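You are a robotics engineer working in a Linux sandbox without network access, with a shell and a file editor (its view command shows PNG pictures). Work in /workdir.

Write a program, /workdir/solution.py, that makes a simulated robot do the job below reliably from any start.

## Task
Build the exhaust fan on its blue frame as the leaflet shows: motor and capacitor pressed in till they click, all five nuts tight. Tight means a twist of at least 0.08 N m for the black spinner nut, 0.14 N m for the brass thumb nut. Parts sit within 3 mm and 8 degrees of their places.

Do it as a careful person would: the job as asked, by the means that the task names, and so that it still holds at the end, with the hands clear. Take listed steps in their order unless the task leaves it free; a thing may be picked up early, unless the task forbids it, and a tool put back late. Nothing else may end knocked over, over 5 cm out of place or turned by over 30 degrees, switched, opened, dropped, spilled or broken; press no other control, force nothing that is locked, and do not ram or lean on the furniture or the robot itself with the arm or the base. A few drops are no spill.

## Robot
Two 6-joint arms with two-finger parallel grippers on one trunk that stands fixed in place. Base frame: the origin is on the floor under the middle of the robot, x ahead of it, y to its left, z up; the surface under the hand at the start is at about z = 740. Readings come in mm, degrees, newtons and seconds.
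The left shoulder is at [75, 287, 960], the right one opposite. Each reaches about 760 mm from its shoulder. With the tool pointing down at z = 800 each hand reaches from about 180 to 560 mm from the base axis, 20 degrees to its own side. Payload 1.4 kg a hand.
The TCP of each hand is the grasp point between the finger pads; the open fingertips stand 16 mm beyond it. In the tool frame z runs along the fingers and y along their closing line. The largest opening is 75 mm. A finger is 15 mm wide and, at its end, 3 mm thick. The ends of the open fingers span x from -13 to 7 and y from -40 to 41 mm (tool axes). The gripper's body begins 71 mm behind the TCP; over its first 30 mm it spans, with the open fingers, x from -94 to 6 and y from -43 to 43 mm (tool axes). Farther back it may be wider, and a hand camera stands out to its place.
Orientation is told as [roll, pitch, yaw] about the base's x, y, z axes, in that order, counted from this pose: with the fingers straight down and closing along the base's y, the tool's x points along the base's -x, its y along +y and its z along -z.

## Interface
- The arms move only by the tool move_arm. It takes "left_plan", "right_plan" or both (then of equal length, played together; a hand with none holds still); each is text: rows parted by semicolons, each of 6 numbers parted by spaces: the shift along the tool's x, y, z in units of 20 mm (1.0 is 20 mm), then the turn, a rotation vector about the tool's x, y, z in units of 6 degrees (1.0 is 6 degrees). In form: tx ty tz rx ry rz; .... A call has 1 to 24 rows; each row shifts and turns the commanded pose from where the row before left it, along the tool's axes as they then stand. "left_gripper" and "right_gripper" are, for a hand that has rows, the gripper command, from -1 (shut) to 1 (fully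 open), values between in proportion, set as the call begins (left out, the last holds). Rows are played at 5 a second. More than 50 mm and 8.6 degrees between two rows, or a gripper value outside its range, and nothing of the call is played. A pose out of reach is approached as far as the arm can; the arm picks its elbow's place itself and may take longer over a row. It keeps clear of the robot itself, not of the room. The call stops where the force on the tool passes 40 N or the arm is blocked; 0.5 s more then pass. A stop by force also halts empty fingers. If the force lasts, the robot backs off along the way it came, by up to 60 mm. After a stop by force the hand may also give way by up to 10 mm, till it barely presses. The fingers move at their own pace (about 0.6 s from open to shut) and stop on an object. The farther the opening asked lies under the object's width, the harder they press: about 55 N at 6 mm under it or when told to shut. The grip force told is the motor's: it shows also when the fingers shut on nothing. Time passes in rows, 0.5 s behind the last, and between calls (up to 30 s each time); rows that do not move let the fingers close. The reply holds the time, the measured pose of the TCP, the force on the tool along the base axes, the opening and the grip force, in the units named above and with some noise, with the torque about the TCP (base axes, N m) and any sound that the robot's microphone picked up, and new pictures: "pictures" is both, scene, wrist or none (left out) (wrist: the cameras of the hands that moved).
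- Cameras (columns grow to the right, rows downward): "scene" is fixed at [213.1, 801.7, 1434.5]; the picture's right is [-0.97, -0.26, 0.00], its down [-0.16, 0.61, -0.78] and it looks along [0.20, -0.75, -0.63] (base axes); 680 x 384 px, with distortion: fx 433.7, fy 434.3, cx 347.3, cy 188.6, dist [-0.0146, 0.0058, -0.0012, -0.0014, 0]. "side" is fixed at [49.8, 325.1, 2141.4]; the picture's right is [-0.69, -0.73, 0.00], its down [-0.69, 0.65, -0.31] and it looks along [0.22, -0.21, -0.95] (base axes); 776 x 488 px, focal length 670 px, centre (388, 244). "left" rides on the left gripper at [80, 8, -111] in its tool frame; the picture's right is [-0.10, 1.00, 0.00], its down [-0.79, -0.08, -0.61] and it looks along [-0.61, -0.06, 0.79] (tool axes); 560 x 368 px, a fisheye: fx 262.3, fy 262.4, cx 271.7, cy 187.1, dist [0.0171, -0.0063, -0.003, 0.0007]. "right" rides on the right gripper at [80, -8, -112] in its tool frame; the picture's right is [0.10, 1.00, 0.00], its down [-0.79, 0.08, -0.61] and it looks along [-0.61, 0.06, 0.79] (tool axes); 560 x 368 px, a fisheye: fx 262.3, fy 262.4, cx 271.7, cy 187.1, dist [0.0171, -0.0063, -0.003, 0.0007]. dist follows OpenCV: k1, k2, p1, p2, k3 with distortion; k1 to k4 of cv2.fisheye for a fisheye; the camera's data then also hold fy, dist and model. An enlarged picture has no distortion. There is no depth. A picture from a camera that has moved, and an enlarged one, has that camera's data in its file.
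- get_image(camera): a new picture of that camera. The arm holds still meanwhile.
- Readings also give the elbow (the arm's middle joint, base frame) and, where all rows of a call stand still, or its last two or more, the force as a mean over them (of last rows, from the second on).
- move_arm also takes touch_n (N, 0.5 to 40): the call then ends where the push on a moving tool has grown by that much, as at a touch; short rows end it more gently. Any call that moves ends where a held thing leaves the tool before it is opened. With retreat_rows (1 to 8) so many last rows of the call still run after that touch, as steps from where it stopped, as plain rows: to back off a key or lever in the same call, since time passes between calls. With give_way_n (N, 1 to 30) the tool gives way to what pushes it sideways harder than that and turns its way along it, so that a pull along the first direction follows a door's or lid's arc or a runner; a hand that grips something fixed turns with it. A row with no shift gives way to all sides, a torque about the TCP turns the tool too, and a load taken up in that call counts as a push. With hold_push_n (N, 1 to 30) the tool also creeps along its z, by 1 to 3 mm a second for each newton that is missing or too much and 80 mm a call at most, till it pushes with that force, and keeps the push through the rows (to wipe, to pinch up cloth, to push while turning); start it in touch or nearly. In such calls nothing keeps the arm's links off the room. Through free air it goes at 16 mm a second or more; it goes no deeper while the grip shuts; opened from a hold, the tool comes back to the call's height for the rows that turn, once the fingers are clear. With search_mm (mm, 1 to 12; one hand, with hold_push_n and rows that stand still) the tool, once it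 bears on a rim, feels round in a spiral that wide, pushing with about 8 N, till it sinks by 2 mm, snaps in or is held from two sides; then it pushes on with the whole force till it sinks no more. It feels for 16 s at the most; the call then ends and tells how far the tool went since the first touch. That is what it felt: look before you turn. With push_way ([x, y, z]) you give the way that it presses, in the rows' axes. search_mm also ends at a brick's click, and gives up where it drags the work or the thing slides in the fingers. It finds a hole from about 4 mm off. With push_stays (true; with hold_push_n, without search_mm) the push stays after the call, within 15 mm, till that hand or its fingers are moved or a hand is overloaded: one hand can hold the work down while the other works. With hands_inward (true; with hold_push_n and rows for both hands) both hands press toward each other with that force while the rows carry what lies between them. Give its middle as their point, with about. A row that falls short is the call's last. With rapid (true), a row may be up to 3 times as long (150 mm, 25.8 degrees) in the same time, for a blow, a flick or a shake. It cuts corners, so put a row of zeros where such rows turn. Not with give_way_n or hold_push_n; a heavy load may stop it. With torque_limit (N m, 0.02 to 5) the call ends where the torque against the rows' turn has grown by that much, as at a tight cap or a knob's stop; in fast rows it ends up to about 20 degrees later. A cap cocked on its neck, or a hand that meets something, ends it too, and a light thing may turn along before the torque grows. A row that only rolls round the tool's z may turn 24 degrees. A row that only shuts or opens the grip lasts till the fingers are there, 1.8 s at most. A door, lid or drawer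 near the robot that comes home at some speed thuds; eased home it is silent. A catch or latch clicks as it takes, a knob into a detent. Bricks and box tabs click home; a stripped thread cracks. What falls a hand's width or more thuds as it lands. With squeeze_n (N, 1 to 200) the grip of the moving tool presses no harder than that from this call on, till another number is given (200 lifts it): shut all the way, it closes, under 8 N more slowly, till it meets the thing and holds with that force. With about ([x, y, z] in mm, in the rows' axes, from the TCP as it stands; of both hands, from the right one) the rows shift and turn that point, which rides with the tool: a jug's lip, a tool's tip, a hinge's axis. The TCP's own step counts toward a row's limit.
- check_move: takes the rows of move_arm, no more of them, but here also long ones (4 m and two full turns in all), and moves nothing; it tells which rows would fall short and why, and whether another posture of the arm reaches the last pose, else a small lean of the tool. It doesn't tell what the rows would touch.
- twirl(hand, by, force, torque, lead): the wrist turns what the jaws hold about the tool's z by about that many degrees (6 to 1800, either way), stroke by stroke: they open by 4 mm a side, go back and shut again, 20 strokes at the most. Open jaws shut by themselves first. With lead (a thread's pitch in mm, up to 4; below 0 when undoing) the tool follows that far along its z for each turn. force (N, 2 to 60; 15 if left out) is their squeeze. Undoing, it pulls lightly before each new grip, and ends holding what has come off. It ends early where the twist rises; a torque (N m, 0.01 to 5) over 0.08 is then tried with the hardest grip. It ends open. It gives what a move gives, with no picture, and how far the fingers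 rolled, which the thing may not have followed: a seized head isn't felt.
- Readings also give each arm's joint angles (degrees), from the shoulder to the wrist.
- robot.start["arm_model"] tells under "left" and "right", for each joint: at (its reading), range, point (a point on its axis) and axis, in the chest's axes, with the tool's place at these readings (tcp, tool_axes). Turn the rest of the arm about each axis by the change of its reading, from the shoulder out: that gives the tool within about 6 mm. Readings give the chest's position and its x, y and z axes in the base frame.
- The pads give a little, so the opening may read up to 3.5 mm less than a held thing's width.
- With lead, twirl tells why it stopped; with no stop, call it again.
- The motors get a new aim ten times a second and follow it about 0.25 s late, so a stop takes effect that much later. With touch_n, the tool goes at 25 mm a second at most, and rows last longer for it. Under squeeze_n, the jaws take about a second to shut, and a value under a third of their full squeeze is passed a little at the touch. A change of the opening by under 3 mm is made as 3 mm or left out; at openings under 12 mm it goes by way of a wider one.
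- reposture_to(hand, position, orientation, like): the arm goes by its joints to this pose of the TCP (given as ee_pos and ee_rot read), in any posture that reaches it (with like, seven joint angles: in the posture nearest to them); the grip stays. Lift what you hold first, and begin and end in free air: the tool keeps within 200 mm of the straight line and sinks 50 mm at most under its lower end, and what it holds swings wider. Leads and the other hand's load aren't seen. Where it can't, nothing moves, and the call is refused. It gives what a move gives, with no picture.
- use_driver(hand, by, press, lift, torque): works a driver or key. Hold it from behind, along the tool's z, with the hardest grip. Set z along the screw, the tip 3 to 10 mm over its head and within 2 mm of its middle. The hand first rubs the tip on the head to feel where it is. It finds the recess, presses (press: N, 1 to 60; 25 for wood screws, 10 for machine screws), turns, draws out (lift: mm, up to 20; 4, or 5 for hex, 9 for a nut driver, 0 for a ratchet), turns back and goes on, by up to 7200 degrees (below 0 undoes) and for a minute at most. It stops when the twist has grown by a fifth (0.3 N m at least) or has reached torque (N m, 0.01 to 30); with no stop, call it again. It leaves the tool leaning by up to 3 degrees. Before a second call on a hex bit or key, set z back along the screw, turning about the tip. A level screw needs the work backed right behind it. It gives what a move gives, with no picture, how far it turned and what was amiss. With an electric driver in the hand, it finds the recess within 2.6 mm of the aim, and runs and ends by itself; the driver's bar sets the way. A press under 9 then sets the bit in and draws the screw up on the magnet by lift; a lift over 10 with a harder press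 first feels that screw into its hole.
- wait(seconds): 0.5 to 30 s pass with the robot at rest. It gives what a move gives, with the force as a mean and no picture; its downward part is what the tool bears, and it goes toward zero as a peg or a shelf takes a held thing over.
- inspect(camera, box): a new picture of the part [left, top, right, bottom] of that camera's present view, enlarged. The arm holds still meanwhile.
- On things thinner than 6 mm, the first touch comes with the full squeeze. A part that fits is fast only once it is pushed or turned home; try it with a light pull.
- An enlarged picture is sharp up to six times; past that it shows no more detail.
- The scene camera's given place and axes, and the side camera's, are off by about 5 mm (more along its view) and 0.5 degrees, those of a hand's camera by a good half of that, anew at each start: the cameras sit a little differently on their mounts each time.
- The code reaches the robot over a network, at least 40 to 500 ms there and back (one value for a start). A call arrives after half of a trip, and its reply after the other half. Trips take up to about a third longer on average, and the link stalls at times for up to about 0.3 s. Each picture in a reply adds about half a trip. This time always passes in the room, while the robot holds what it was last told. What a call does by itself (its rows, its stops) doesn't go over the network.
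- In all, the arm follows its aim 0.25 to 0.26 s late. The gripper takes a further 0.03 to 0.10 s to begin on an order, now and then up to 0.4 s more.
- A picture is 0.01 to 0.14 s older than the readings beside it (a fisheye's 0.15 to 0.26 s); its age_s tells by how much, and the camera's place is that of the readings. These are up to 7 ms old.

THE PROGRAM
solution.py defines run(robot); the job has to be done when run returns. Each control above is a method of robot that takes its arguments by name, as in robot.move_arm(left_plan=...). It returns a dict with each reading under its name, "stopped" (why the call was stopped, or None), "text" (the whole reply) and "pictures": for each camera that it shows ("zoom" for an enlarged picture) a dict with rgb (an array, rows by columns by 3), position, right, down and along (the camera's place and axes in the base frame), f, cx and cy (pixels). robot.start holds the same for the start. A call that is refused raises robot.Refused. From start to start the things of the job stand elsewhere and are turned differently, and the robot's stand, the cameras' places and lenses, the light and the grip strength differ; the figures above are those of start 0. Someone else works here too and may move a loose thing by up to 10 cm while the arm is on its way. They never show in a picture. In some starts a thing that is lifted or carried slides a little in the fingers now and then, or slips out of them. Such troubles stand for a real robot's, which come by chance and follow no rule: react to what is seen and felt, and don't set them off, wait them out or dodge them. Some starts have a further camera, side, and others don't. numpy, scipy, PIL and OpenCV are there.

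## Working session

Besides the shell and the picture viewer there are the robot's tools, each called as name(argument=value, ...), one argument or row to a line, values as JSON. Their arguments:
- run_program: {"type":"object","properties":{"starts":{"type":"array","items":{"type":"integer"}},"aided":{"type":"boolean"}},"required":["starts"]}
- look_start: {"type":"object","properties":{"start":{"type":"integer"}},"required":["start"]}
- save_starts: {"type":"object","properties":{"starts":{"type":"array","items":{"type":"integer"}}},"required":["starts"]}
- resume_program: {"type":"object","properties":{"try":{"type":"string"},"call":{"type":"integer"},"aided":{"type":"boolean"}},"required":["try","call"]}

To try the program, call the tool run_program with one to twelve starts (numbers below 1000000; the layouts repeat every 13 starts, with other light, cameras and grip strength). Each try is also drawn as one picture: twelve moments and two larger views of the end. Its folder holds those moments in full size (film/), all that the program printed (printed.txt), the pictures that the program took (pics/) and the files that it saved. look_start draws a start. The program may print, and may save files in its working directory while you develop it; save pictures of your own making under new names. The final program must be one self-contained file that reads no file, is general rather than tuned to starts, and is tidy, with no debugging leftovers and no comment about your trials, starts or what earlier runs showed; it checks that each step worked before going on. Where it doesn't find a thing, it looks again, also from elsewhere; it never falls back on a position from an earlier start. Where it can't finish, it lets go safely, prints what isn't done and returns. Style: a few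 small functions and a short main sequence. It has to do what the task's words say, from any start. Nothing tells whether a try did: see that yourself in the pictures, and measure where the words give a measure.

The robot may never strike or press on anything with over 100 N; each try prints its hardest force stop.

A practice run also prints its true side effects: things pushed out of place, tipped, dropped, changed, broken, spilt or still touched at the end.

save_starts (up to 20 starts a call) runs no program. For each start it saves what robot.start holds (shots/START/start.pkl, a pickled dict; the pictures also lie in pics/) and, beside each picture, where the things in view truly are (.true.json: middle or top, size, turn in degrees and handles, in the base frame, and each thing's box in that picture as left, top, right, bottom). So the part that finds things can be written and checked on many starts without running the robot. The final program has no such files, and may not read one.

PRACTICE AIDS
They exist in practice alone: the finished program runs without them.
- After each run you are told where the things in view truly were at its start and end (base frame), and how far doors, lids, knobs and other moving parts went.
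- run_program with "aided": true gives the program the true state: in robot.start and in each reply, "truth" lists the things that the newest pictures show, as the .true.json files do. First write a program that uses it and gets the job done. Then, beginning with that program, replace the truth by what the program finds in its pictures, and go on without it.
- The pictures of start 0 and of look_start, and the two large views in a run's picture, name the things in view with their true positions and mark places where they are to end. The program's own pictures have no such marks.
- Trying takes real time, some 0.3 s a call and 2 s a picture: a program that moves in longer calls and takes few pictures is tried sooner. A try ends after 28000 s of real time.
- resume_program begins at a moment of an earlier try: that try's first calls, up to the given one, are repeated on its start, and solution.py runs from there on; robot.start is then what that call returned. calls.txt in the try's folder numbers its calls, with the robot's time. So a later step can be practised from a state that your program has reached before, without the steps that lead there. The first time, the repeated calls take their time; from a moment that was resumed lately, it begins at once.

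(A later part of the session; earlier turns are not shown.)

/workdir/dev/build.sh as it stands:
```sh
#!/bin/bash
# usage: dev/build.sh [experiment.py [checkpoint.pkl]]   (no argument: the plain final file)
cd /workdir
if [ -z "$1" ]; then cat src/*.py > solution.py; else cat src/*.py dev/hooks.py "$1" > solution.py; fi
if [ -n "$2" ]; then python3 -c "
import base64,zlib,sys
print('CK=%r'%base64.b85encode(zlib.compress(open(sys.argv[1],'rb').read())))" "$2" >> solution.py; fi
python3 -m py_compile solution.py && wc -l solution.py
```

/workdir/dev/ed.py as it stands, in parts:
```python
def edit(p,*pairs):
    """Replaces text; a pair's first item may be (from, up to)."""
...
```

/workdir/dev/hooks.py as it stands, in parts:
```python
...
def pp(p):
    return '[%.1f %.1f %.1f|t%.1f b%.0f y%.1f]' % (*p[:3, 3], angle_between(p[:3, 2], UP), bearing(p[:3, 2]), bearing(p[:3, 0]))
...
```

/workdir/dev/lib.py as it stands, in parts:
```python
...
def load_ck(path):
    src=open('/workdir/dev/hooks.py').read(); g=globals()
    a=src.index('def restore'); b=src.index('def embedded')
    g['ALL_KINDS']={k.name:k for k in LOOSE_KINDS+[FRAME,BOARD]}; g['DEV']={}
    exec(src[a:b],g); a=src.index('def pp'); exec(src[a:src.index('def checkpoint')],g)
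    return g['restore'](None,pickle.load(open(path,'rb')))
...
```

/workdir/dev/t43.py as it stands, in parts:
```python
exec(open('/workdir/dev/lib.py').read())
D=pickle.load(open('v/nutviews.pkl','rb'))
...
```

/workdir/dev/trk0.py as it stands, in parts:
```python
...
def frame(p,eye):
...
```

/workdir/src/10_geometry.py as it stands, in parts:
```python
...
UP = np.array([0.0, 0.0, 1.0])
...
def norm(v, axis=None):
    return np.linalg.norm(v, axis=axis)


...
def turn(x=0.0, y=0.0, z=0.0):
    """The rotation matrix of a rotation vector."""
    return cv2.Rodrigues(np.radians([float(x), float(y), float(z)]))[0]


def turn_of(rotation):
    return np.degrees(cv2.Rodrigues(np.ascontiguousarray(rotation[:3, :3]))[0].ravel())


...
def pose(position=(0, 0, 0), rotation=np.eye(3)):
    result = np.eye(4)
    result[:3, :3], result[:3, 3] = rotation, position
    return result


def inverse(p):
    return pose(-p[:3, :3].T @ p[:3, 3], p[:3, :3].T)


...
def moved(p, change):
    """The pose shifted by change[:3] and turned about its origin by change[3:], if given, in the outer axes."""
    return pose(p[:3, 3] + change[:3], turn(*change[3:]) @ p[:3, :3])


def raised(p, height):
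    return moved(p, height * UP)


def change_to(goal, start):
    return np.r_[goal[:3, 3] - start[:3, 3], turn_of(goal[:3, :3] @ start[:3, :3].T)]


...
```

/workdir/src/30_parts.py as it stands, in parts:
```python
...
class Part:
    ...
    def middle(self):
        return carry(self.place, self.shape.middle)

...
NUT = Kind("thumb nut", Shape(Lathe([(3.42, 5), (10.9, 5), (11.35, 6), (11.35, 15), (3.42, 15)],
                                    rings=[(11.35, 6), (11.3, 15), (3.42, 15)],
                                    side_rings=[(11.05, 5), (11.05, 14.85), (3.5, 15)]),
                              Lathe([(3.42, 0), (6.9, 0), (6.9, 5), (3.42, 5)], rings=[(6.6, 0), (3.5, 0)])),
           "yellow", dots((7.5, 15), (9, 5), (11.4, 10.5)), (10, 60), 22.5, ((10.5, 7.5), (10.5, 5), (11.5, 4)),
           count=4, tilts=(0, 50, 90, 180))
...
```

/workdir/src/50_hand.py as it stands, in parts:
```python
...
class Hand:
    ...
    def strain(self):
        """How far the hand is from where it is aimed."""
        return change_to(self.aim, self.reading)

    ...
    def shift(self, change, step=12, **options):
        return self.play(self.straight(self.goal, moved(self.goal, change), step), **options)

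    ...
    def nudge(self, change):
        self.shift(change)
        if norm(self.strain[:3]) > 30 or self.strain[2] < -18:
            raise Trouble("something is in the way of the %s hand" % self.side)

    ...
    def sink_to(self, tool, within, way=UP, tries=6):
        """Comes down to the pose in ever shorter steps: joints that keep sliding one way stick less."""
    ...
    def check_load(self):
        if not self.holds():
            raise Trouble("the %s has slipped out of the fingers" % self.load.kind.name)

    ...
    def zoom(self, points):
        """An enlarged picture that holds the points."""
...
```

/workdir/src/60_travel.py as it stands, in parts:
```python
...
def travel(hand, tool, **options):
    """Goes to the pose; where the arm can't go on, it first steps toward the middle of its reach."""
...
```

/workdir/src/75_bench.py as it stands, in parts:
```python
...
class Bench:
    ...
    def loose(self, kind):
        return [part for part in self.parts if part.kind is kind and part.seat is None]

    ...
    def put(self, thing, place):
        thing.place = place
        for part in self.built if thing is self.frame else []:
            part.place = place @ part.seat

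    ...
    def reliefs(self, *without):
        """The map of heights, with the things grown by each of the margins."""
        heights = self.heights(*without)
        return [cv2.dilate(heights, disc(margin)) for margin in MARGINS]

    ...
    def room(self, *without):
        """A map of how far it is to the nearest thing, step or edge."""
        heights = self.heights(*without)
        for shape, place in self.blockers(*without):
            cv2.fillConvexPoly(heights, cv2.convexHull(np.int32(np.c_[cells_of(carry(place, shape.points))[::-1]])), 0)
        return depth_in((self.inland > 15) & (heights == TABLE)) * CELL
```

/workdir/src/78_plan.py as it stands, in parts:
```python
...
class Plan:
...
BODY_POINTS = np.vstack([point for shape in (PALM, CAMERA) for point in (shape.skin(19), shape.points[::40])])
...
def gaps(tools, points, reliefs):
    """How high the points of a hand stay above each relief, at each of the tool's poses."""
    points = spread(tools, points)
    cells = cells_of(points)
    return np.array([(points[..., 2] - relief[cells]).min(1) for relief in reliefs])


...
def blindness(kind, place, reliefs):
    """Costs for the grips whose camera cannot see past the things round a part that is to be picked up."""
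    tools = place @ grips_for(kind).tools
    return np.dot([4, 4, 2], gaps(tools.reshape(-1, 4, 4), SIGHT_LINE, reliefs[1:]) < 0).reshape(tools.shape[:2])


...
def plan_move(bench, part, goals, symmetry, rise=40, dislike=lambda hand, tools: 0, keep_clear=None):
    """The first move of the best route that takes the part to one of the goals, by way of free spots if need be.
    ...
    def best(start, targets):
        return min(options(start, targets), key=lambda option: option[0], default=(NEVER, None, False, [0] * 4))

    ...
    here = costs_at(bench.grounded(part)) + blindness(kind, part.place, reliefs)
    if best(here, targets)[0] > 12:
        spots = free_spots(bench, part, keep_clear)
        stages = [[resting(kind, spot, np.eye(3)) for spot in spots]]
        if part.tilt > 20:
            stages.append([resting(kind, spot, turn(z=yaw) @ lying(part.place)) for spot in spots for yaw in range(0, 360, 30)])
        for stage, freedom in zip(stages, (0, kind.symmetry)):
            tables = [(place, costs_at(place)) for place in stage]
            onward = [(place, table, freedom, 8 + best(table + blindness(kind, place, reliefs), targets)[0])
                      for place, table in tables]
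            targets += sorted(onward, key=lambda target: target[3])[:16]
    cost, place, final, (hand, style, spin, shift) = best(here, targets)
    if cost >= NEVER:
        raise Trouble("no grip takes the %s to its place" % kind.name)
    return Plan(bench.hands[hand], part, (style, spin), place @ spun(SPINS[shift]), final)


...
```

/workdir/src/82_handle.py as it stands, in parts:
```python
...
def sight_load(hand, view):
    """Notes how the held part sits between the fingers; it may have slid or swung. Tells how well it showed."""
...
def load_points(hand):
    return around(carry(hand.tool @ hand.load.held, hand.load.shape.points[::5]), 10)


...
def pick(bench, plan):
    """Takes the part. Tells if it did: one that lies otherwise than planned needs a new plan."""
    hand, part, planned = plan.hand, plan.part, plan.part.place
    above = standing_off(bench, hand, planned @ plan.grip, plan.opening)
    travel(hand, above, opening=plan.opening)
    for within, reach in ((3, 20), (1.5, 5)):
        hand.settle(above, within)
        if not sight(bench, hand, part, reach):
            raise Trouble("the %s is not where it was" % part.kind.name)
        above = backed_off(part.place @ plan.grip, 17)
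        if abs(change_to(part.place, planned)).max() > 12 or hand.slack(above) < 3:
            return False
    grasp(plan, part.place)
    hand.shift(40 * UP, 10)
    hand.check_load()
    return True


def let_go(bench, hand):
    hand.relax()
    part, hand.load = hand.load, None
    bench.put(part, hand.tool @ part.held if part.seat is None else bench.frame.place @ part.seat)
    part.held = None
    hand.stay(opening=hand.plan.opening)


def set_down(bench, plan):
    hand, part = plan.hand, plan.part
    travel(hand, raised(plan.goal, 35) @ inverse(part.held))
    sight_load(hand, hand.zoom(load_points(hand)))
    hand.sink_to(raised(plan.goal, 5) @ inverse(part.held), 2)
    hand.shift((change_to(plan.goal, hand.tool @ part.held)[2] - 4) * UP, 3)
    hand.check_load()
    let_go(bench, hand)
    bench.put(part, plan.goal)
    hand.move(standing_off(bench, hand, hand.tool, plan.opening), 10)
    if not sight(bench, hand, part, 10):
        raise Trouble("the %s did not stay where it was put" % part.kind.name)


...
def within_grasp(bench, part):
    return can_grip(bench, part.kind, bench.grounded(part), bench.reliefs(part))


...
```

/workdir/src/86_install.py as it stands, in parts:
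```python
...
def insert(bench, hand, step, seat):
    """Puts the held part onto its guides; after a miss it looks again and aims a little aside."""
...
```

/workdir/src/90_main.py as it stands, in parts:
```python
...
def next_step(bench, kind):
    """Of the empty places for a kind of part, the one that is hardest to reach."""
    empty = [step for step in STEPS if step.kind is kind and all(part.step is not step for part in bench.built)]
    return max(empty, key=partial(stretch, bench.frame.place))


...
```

View /workdir/v/m.png

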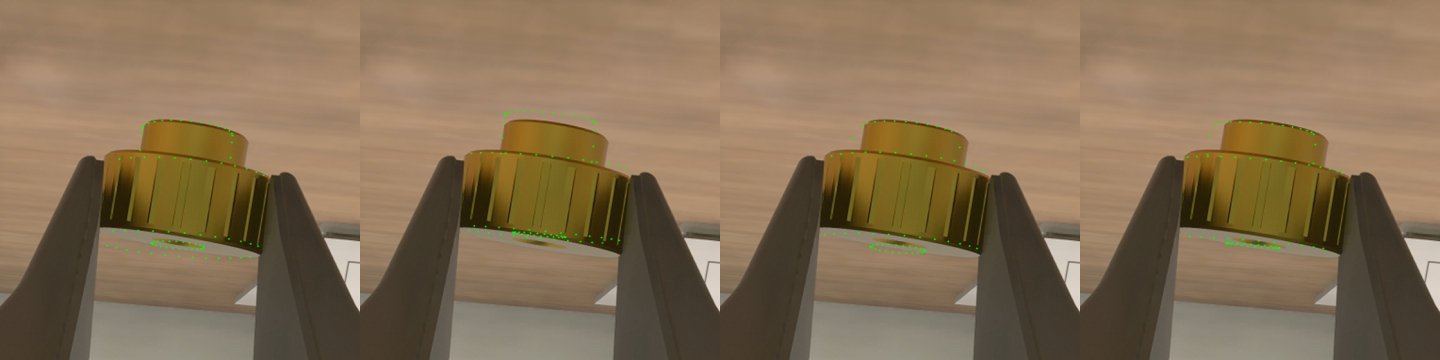

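```bash
cd /workdir && python3 - <<'E'
import sys; sys.path.insert(0,'/workdir/dev'); from ed import edit
edit('src/50_hand.py',
('''        self.shift(change)
        if norm(self.strain[:3]) > 30 or self.strain[2] < -18:''','''        if self.shift(change) or norm(self.strain[:3]) > 30 or self.strain[2] < -18:'''))
edit('src/82_handle.py',
(('def set_down(bench, plan):','    hand.check_load()\n    let_go(bench, hand)\n    bench.put(part, plan.goal)'),
'''def putting_pose(bench, plan):
    """The tool pose for setting the held part down. If it sits askew, the hand makes up for that as far as it has room."""
    askew = turn_of(plan.goal @ plan.grip @ plan.part.held @ inverse(plan.goal))
    tools = [moved(plan.goal, np.r_[0, 0, 0, share * askew]) @ inverse(plan.part.held) for share in np.linspace(0, 1, 5)]
    clear = gaps(np.array(tools), BODY_POINTS, bench.reliefs(plan.part)[1:2])[0] > 6
    return tools[clear.argmax() if clear.any() else -1]


def set_down(bench, plan):
    hand, part = plan.hand, plan.part
    travel(hand, raised(plan.goal, 35) @ inverse(part.held) if False else raised(putting_pose(bench, plan), 35))
    sight_load(hand, hand.zoom(load_points(hand)))
    hand.sink_to(raised(putting_pose(bench, plan), 5), 2)
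    hand.shift((change_to(plan.goal, hand.tool @ part.held)[2] - 4) * UP, 3)
'''),
("raised(plan.goal, 35) @ inverse(part.held) if False else ",""))
edit('src/78_plan.py',
('''            onward = [(place, table, freedom, 8 + best(table + blindness(kind, place, reliefs), targets)[0])
                      for place, table in tables]
            targets += sorted(onward, key=lambda target: target[3])[:16]
''','''            targets += [(place, table, freedom, 8 + best(table + blindness(kind, place, reliefs), targets)[0])
                        for place, table in tables]
'''))
E
sed -n '/^def putting_pose/,/^def fetch/p' src/82_handle.py
cat > dev/t45.py <<'E'
exec(open('/workdir/dev/lib.py').read())
b=load_ck('runs/047_start3995/ck_946_j16.pkl'); b.put(b.frame,pose((351.3,-28.3,741.3),turn(z=-91.9)))
part=min(b.loose(NUT),key=lambda p:norm(p.middle[:2]-(275,-156)))
step=next_step(b,NUT)
for pos,bb in (((312.5,92.3,748.3),63),((309.2,96.9,752.1),62),((312,85,751),63),((330,80,751),0),((330,75,751),90),((330,75,751),-90)):
    part.place=pose(pos,turn(z=bb)@turn(y=92)); t=time.time()
    print(pos,bb,'grippable',within_grasp(b,part),end=' ')
    try:
        p=plan_move(b,part,[b.frame.place@step.seat],0,rise=step.entry+20,dislike=partial(awkwardness,b,step)); print(p.hand.side,p.width,pp(p.goal),round(time.time()-t,1))
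    except Trouble as e: print(e,round(time.time()-t,1))
E
python3 dev/t45.py
```

```text
def putting_pose(bench, plan):
    """The tool pose for setting the held part down. If it sits askew, the hand makes up for that as far as it has room."""
    askew = turn_of(plan.goal @ plan.grip @ plan.part.held @ inverse(plan.goal))
    tools = [moved(plan.goal, np.r_[0, 0, 0, share * askew]) @ inverse(plan.part.held) for share in np.linspace(0, 1, 5)]
    clear = gaps(np.array(tools), BODY_POINTS, bench.reliefs(plan.part)[1:2])[0] > 6
    return tools[clear.argmax() if clear.any() else -1]


def set_down(bench, plan):
    hand, part = plan.hand, plan.part
    travel(hand, raised(putting_pose(bench, plan), 35))
    sight_load(hand, hand.zoom(load_points(hand)))
    hand.sink_to(raised(putting_pose(bench, plan), 5), 2)
    hand.shift((change_to(plan.goal, hand.tool @ part.held)[2] - 4) * UP, 3)
    hand.check_load()
    let_go(bench, hand)
    bench.put(part, plan.goal)
    hand.move(standing_off(bench, hand, hand.tool, plan.opening), 10)
    if not sight(bench, hand, part, 10):
        raise Trouble("the %s did not stay where it was put" % part.kind.name)


def fetch(bench, part, goals, symmetry, **wishes):
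(312.5, 92.3, 748.3) 63 grippable True left 22.5 [400.0 120.0 740.0|t0.0 b0 y0.0] 11.5
(309.2, 96.9, 752.1) 62 grippable True left 22.5 [400.0 120.0 740.0|t0.0 b0 y0.0] 10.9
(312, 85, 751) 63 grippable True left 22.5 [400.0 120.0 740.0|t0.0 b0 y0.0] 10.9
(330, 80, 751) 0 grippable True left 15.0 [300.3 233.5 752.1|t92.0 b60 y152.4] 10.6
(330, 75, 751) 90 grippable True left 22.5 [400.0 120.0 740.0|t0.0 b0 y0.0] 9.7
(330, 75, 751) -90 grippable True left 22.5 [396.3 233.5 752.1|t92.0 b60 y-120.0] 10.1
```

```bash
cd /workdir && grep -n -B7 -A7 "TROUBLE" runs/047_start9357/dev.txt | grep -v credence | cut -c1-170 | head -90
```

```text
466-1200.6 #726 CHECKPOINT j14
467-1200.6 #726 JOB 14 duct
468-1200.6 #726 PLAN duct left final [284.9 427.2 740.6|t0.5 b-47 y77.1] -> [361.4 171.9 790.6|t0.2 b-142 y86.8] w 19.0 lean 1 -> 0 j [ 30.  29. 115.  29.  -0.  51.] [-13
469-1208.3 #731   examine duct mark 0.98 [284.6 425.8 738.4|t0.5 b-10 y77.0] moved [-0.3 -1.4 -2.2 -0.3  0.2 -0.1]
470-1211.6 #735   examine duct mark 0.09 [287.5 427.4 740.4|t0.6 b-15 y72.6] moved [ 2.9  1.6 -0.2  0.   0.  -4.4]
471-1211.6 #735   examine duct mark 0.06 [289.1 421.6 736.2|t0.5 b-13 y73.3] moved [ 4.5 -4.2  0.6 -0.  -0.1 -3.7]
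472-1211.6 #735   examine duct mark 0.08 [285.3 426.0 745.2|t0.5 b-11 y75.7] moved [ 0.7  0.2 -0.4 -0.   0.  -1.3]
473:1211.6 #735 TROUBLE the duct is not where it was ['persevere', 'persevere', 'install', 'put_in', 'fetch', 'pick']
474-1221.6 #740   frame share 0.83 moved [-1.5  1.7  0.1 -0.1  0.1  0.1] [360.0 173.6 740.1|t0.1 b65 y-3.1] []
475-1221.6 #741   frame share 0.80 moved [ 0.2  0.1  0.1 -0.   0.1 -0.1] [360.2 173.7 740.2|t0.2 b42 y-3.2] []
476-1225.4 #745   examine duct mark 0.98 [261.8 374.7 740.5|t0.3 b-35 y76.8] 
478-1225.4 #746   examine thumb nut mark 0.83 [330.1 44.7 751.0|t0.1 b92 y-0.0] 
480-1231.6 #750   examine guard mark 0.93 [504.4 386.4 737.9|t0.2 b114 y-1.4] 
--
513-1321.5 #811 JOB 15 guard
514-1321.5 #811 PLAN guard left final [503.6 385.5 740.3|t0.2 b114 y-1.4] -> [361.5 172.9 825.6|t0.1 b47 y177.0] w 43.0 lean 0 -> 0 j [ 13.  49.  80.  45.  -1. -87.] [-32
515-1333.5 #817   examine guard mark 0.91 [497.8 387.6 737.3|t0.0 b-151 y-1.4] moved [-5.8  2.1 -3.   0.2  0.   0. ]
516-1338.2 #822   examine guard mark 0.84 [496.0 387.8 737.0|t0.1 b-45 y-1.2] moved [-1.8  0.2 -3.1  0.1  0.1  0.1]
517-1341.0 #825   sink 3 left [-0.07 -0.1  -1.32 -0.05  0.35  0.27]
518-1345.2 #828   picked guard width 42.8 force [ 1.3  0.1 -4.6] held [ 0.03  0.   44.62] nominal [ 0.   0.  43.3]
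519-1347.5 #829 STOPPED move_arm stopped in row 5 (left hand): the held thing left the tool; the commanded pose is now the measured one
520:1347.5 #829 TROUBLE the left arm was stopped on its way: stopped in row 5 (left hand): the held thing left the tool; the commanded pose is now the measured one ['run'
521-1359.0 #836   frame share 0.92 moved [-2.4  1.9  0.4  0.   0.1 -0. ] [359.0 174.8 740.4|t0.1 b-25 y-3.1] []
522-1359.0 #837   frame share 0.93 moved [ 0.5  0.3  0.2  0.1  0.1 -0. ] [359.5 175.1 740.6|t0.2 b-32 y-3.1] []
523-1362.7 #841   examine thumb nut mark 0.61 [290.5 296.1 736.4|t0.2 b-145 y-1.0] 
525-1368.4 #845   examine guard mark 0.94 [505.2 385.4 738.6|t0.3 b142 y-0.7] 
527-1373.1 #849   examine thumb nut mark 0.98 [516.4 -154.7 743.2|t0.5 b117 y-0.0] 
--
630-1826.5 #1063 DONE thumb nut []
631-1826.5 #1063 CHECKPOINT j18
632-1826.5 #1063 JOB 18 thumb nut
633-1826.5 #1063 PLAN thumb nut right via [517.9 -157.9 740.0|t0.5 b117 y-0.0] -> [450.0 0.0 740.0|t0.0 b0 y20.0] w 22.5 lean 0 -> 0 j [10. 58. 67. 55.  0. 88.] [30. 62. 
634-1841.3 #1070   examine thumb nut mark 0.00 None 
635-1841.3 #1070   examine thumb nut mark 0.00 None 
636-1841.3 #1070   examine thumb nut mark 0.00 None 
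637:1841.3 #1070 TROUBLE the thumb nut is not where it was ['persevere', 'persevere', 'install', 'put_in', 'fetch', 'pick']
638-1852.2 #1075   frame share 0.99 moved [-1.3  3.4  0.4 -0.   0.1 -0.1] [361.4 177.0 740.4|t0.1 b8 y-2.4] []
639-1852.2 #1076   frame share 1.00 moved [ 0.2  0.4 -0.   0.   0.1  0.3] [361.6 177.4 740.4|t0.2 b2 y-2.1] []
640-1856.0 #1080   examine thumb nut mark 0.64 [290.4 296.1 736.2|t0.2 b-129 y0.0] 
642-1861.8 #1084   examine thumb nut mark 0.40 [464.6 237.0 751.3|t90.0 b-122 y-74.9] 
643-1861.8 #1085   examine thumb nut mark 0.47 [453.1 26.5 745.5|t43.4 b120 y119.7] 
```

```bash
cd /workdir && cat src/80_survey.py; dev/build.sh; awk 'length>124{print FILENAME":"FNR": "length}' src/*.py; python3 - <<'E'
import ast,collections
src=open('/workdir/solution.py').read(); t=ast.parse(src)
defs=set(); uses=collections.Counter()
for n in ast.walk(t):
    if isinstance(n,(ast.FunctionDef,ast.ClassDef)): defs.add(n.name)
    elif isinstance(n,ast.Name):
        if isinstance(n.ctx,ast.Load): uses[n.id]+=1
        else: defs.add(n.id)
    elif isinstance(n,ast.Attribute):
        if isinstance(n.ctx,ast.Load): uses[n.attr]+=1
        else: defs.add(n.attr)
    elif isinstance(n,ast.alias): defs.add(n.asname or n.name)
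print('unused',[d for d in sorted(defs) if not uses[d]])
for f in ast.walk(t):
    if isinstance(f,ast.FunctionDef):
        u={n.id for n in ast.walk(f) if isinstance(n,ast.Name) and isinstance(n.ctx,ast.Load)}
        for a in f.args.args:
            if a.arg not in u and a.arg!='self': print('arg',f.name,a.arg)
        for n in ast.walk(f):
            if isinstance(n,ast.Name) and isinstance(n.ctx,ast.Store) and n.id not in u and n.id!='_': print('local',f.name,n.id)
        if f.end_lineno-f.lineno>24: print('long',f.name,f.end_lineno-f.lineno)
E
```

```text
# ---------------------------------------------------------------- finding the parts

SURVEY_SPOTS = [(320, 280), (570, 250), (540, 30), (310, 30), (330, -130), (290, -310), (470, -300), (650, -290), (570, -120)]
SURVEY_LOOKS = [(330, 0, 0), (290, 50, 15), (400, -50, 0)]
LIKELY, SURE = 0.42, 0.62
SEED_COLOURS = [("white",), ("blue",), ("red",), ("grey", "black"), ("yellow",)]


@dataclass
class Find:
    part: Part
    mark: float
    eye: np.ndarray


def around(points, reach):
    return np.vstack([points + reach * way for way in np.r_[np.eye(3), -np.eye(3)]])


def table_pixels(view):
    """The pixels that show the table's top or things that lie on it."""
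    wood = view.colours["wood"] & ~view.colours["dark"]
    _, labels, stats, _ = cv2.connectedComponentsWithStats(wood.astype(np.uint8), connectivity=4)
    wood &= stats[labels, cv2.CC_STAT_AREA] > 1500
    return depth_in(depth_in(~np.pad(wood, 80)) < 70)[80:-80, 80:-80] > 72


def note_bare(bench, view, table):
    near = (norm(GROUND - view.eye, 2) < 520) & ((GROUND - view.eye) @ view.camera[:3, 2] > 0.5 * norm(GROUND - view.eye, 2))
    points = GROUND[near & (ROBOT_HEIGHTS == TABLE)]
    points = points[view.shows(points)]
    points = points[~view.blocked(points, 3)]
    columns, rows = view.pixels(points).round().astype(int).T
    bench.votes[cells_of(points)] += np.where(table[rows, columns], 1, -1)


def patches(view, mask):
    """The near patches of a mask that no known thing accounts for: for each a point behind it, and its size."""
    mask = np.zeros(mask.shape, np.uint8)
    mask[rows, columns] = ~view.blocked(ground_points(view, np.c_[columns, rows], TABLE), 3)
    for pixels in blobs(cv2.morphologyEx(mask, cv2.MORPH_OPEN, disc(2))):
        centre, radius = cv2.minEnclosingCircle(pixels.astype(np.float32))
        point = ground_points(view, (pixels.mean(0) + centre) / 2, TABLE)[0]
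        if norm(point - view.eye) < 470 and point[0] > 180 and abs(point[1]) < 520 and view.shows(point[None], min(radius, 25))[0]:
            yield point, (2 * radius + 1) / view.scale(point)


def clash(a, b):
    return norm(a.middle - b.middle) < 19 or min(
        one.shape.distance(carry(inverse(one.place), [other.middle]))[0] for one, other in ((a, b), (b, a))) < 2


def best_of(bench, finds, least):
    """The best marked finds that don't overlap, and no more of a kind than there are."""
    chosen = []
    for find in sorted(finds, key=lambda find: -find.mark):
        parts = bench.built + [other.part for other in chosen]
        if (find.mark > least and sum(part.kind is find.part.kind for part in parts) < find.part.kind.count
                and not any(clash(part, find.part) for part in parts)):
            chosen.append(find)
    return chosen


def lacking(bench):
    return [kind for kind in LOOSE_KINDS if sum(part.kind is kind for part in bench.parts) < kind.count]


def wood_around(view, part):
    """How much of the ground in sight right round a part is wood."""
    outline = cv2.convexHull(view.pixels(part.points).astype(np.int32))
    away = depth_in(cv2.fillConvexPoly(np.ones(view.size[::-1], np.uint8), outline, 0)) / view.scale(part.middle)
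    pixels = np.argwhere((away > 3) & (away < 7))[::9, ::-1]
    pixels = pixels[~view.blocked(ground_points(view, pixels, TABLE), 2)] if len(pixels) else pixels
    return np.mean(np.r_[view.colours["wood"][pixels[:, 1], pixels[:, 0]], 1])


def credence(view, part):
    """How much a good fit says: any straight edge looks a little like a lying part, most of all like a spacer."""
    upright, lying = (1.15, 0.6) if part.kind is SPACER else (1, 1)
    return upright if part.tilt < 20 else lying * np.clip(2 * wood_around(view, part) - 0.5, 0.4, 1)


def identify(bench, hand, kinds, point):
    """Tries each of the kinds on what lies before a point of the table."""
    reach = max(kind.shape.reach for kind in kinds)
    view = hand.zoom(around(point[None], 1.25 * reach + 30))
    view.blockers += bench.blockers()
    for kind in kinds:
        floor = bench.floor(point) if bench.board or kind is not SPACER else TABLE + 8
        guesses = list(resting_poses(kind, view, view.pixels(point)[0], floor))
        place, mark = examine(kind, view, guesses, 9 + kind.shape.reach / 2.5)
        if mark > LIKELY:
            part = read_label(Part(kind, place), view)
            yield Find(part, mark * credence(view, part), view.eye)


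def scan(bench, hand, finds):
    """Examines the coloured patches in view that may be parts not yet surely found."""
    view = hand.wide_view()
    table = table_pixels(view)
    note_bare(bench, view, table)
    for colours in SEED_COLOURS:
        view.blockers = hand.view_blockers() + bench.blockers()
        for point, size in patches(view, table & np.any([view.colours[colour] for colour in colours], 0)):
            view.blockers = bench.blockers()
            kinds = [kind for kind in lacking(bench) if kind.colour in colours and kind.patch[0] < size < kind.patch[1]]
            if kinds and not view.blocked(point[None], 1)[0]:
                finds += identify(bench, hand, kinds, point)
                bench.parts = bench.built + [find.part for find in best_of(bench, finds, SURE)]


def make_way(bench, hand):
    for other in bench.hands:
        if other is not hand:
            park(other)


def look_with_nearer_hand(bench, point, *how):
    hand = bench.hands[0 if point[1] > 0 else 1]
    make_way(bench, hand)
    look(hand, (*point[:2], TABLE), *how)
    return hand


def find_board(bench):
    """Fits the board on whose pegs the spacers come."""
    feet = np.array([part.place[:3, 3] for part in bench.loose(SPACER)]).reshape(-1, 3)
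    if not bench.board and not len(feet):
        return
    guess = bench.board.place if bench.board else pose(np.r_[np.median(feet, 0)[:2] - (45, 0), TABLE])
    hand = look_with_nearer_hand(bench, guess[:3, 3], 330)
    view = hand.zoom(around(carry(guess, BOARD.shape.points[::7]), 30))
    view.blockers += bench.blockers()
    bench.board = Part(BOARD, on_table(refit(BOARD, guess, [view], 45, 21, [10, 10, 1, 0.3, 0.3, 6])[0]))


def survey(bench):
    """Finds all loose parts anew; what is missing or doubtful after one round is sought from other sides."""
    finds = []
    for how, least in zip(SURVEY_LOOKS, (SURE, (SURE + LIKELY) / 2, LIKELY)):
        bench.parts = bench.built + [find.part for find in best_of(bench, finds, SURE)]
        for spot in SURVEY_SPOTS:
            if lacking(bench) or not bench.board:
                scan(bench, look_with_nearer_hand(bench, spot, *how), finds)
        bench.parts = bench.built + [find.part for find in best_of(bench, finds, least)]
        if not lacking(bench):
            break
    find_board(bench)
    for find in best_of(bench, finds, least):
        part, ray = find.part, find.eye - find.part.middle
        part.place = moved(part.place, ray / ray[2] * (bench.floor(part.middle) - part.points[:, 2].min()))
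        if part.middle[0] > 500:  # the leaflet is not where a part lies
            bench.votes[norm(GROUND[..., :2] - part.middle[:2], 2) < min(part.shape.reach, 50) + 15] = 9
2221 solution.py
src/20_solids.py:60: 131
src/30_parts.py:148: 128
src/30_parts.py:152: 127
src/45_recognise.py:38: 126
src/45_recognise.py:81: 129
src/70_calibrate.py:18: 127
src/78_plan.py:128: 136
src/78_plan.py:178: 128
src/78_plan.py:194: 125
src/80_survey.py:5: 126
src/80_survey.py:31: 125
src/80_survey.py:47: 131
src/82_handle.py:194: 128
src/90_main.py:28: 128
unused ['_', '__init__', 'reversible', 'run', 'wrap']
long slide 25
local blobs count
long calibrate 27
long plan_move 31
arg edges eye
```

```bash
cd /workdir && grep -n "reversible" src/*.py dev/hooks.py; grep -n "wrap(" src/*.py dev/hooks.py; awk 'length>120{print FILENAME":"FNR": "$0}' src/*.py
```

```text
src/30_parts.py:47:    reversible: bool = False
src/30_parts.py:151:              "grey", dots((5.7, 76), (5.7, 0)), (7, 95), 14, ((64, 10), (66, 4)), count=4, tilts=(0, 90), reversible=True)
src/30_parts.py:167:              tilts=(0, 90), reversible=True)
src/10_geometry.py:41:def wrap(angle, period=360):
src/20_solids.py:35:     """A convex outline of (radius, height) corners, spun about an upright axis. Its edges are rings and the limbs of its
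src/20_solids.py:47:         self.rings, self.side_rings = ([ring(r, z, at, span) for r, z in which] for which in (rings, side_rings or rings))
src/20_solids.py:60:         limbs = [line([*p, low], [*p, high], 1.5 + (high - low) / 25) for p in sides for low, high in self.limbs if high - low > 2]
src/30_parts.py:148:              "grey", dots((25, 6), (25, 14), (12, 36)), (45, 125), 7.9, ((52, 9), (60, 9)), symmetry=360, tilts=(0, 90), room=8)
src/30_parts.py:149: SPACER = Kind("spacer", Shape(Lathe([(3.43, 1.2), (4.63, 0), (6.98, 0), (6.98, 75.7), (6.76, 76), (4.63, 76), (3.43, 74.8)],
src/30_parts.py:151:               "grey", dots((5.7, 76), (5.7, 0)), (7, 95), 14, ((64, 10), (66, 4)), count=4, tilts=(0, 90), reversible=True)
src/30_parts.py:152: CAPACITOR = Kind("capacitor", Shape(Lathe([(0, 0), (8.45, 0), (9.93, 1.3), (9.93, 38.6), (8.5, 40), (0, 40)], limbs=[(2, 17)]),
src/30_parts.py:154:                  "grey", dots((10, 6), (10, 13), (5, 40), (5, 0)), (19, 75), 20.3, ((30, 7), (30, 4)), tilts=(0, 90, 180))
src/30_parts.py:170:                             marks=[lines([(-75, -100, 8), (75, -100, 8), (75, 100, 8), (-75, 100, 8), (-75, -100, 8)], 5)]),
src/40_vision.py:189:             "orange": (depth > 0.65) & (hue > 32) & (hue < 58), "yellow": (depth > 0.7) & (hue > 62) & (hue < 105) | glint,
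src/45_recognise.py:38:     """Above zero if the capacitor's label is at the end where the pose has it: far above for its print, less for its rims."""
src/45_recognise.py:81:     return fit_well(shape, guess, view, doubt, spread, axes) if thorough else fit(shape, guess, [view], doubt, spread, axes=axes)
src/50_hand.py:192:         return hand_shapes(self.tool, self.opening) + ([(self.load.shape, self.tool @ self.load.held)] if self.load else [])
src/70_calibrate.py:18:     fingers, share = max((fit(outline, pose(), [view], doubt, 8, start) for start in slide(outline, guesses, view, 14, "any")),
src/70_calibrate.py:61:     start = np.concatenate([hand.errors for hand in hands] + [[*place[:2, 3], bearing(place[:, 0])] for place in firsts])
src/75_bench.py:41:         """A map of how far it is to the table's edge. Its edges are straight, so what juts out from them doesn't count."""
src/75_bench.py:42:         return depth_in(cv2.morphologyEx(np.uint8(binary_fill_holes(self.bare)), cv2.MORPH_OPEN, np.ones((61, 101)))) * CELL
src/75_bench.py:79:         on_board = self.board and BOARD.shape.distance(carry(inverse(self.board.place), [[*point[:2], TABLE + 4]]))[0] < 0
src/78_plan.py:52: SIGHT_LINE = np.linspace((20, 0, -22), (80, 0, -128), 16)  # along which the camera last sees a part before it is gripped
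src/78_plan.py:128:     return pose(spot - UP * (kind.shape.points @ rotation[2]).min(), rotation) @ pose(-kind.shape.middle * [0, 0, rotation[2, 2] < 0.7])
src/78_plan.py:171:     targets = [(goal, costs_at(goal, rise) + [dislike(hand, goal @ grips.tools) + 0 * grips.costs for hand in bench.hands],
src/78_plan.py:178:             stages.append([resting(kind, spot, turn(z=yaw) @ lying(part.place)) for spot in spots for yaw in range(0, 360, 30)])
src/78_plan.py:194:     goal = min([bench.grounded(part)] + goals, key=lambda goal: grip_costs(plan.hand, part.kind, goal, reliefs)[plan.choice])
src/80_survey.py:5: SURVEY_SPOTS = [(320, 280), (570, 250), (540, 30), (310, 30), (330, -130), (290, -310), (470, -300), (650, -290), (570, -120)]
src/80_survey.py:31:     near = (norm(GROUND - view.eye, 2) < 520) & ((GROUND - view.eye) @ view.camera[:3, 2] > 0.5 * norm(GROUND - view.eye, 2))
src/80_survey.py:47:         if norm(point - view.eye) < 470 and point[0] > 180 and abs(point[1]) < 520 and view.shows(point[None], min(radius, 25))[0]:
src/82_handle.py:113:     """The tool pose for setting the held part down. If it sits askew, the hand makes up for that as far as it has room."""
src/82_handle.py:115:     tools = [moved(plan.goal, np.r_[0, 0, 0, share * askew]) @ inverse(plan.part.held) for share in np.linspace(0, 1, 5)]
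src/82_handle.py:190:         strain = {side: np.maximum(far[side] - 400, 0) ** 2 / 1000 + NEVER * (far[side] > UPRIGHT_REACH) for side in far}
src/82_handle.py:194:         return (np.minimum(strain["right"], strain["left"] + 2).sum() + sum(max(far[side].mean() - 450, 0) for side in far) / 10
src/82_handle.py:195:                 + max(25 - gap, 0) / 4 + max(45 - footing, 0) ** 2 / 100 + max(260 - stud_points(site)[:, 0].min(), 0) / 12
src/90_main.py:28:     part = min(bench.loose(step.kind), key=lambda part: (not within_grasp(bench, part), norm(part.middle - bench.frame.middle)))
src/90_main.py:31:     plan = fetch(bench, part, [goal], step.kind.symmetry, rise=step.entry + 20, dislike=partial(awkwardness, bench, step))
src/90_main.py:117: MISHAPS = (Trouble, ValueError, IndexError, ArithmeticError, cv2.error)  # a picture that shows too little can break a fit
src/90_main.py:156:     """Does a job; after each mishap it looks at everything anew and tries again. Gives the trouble if it has to give up."""
```

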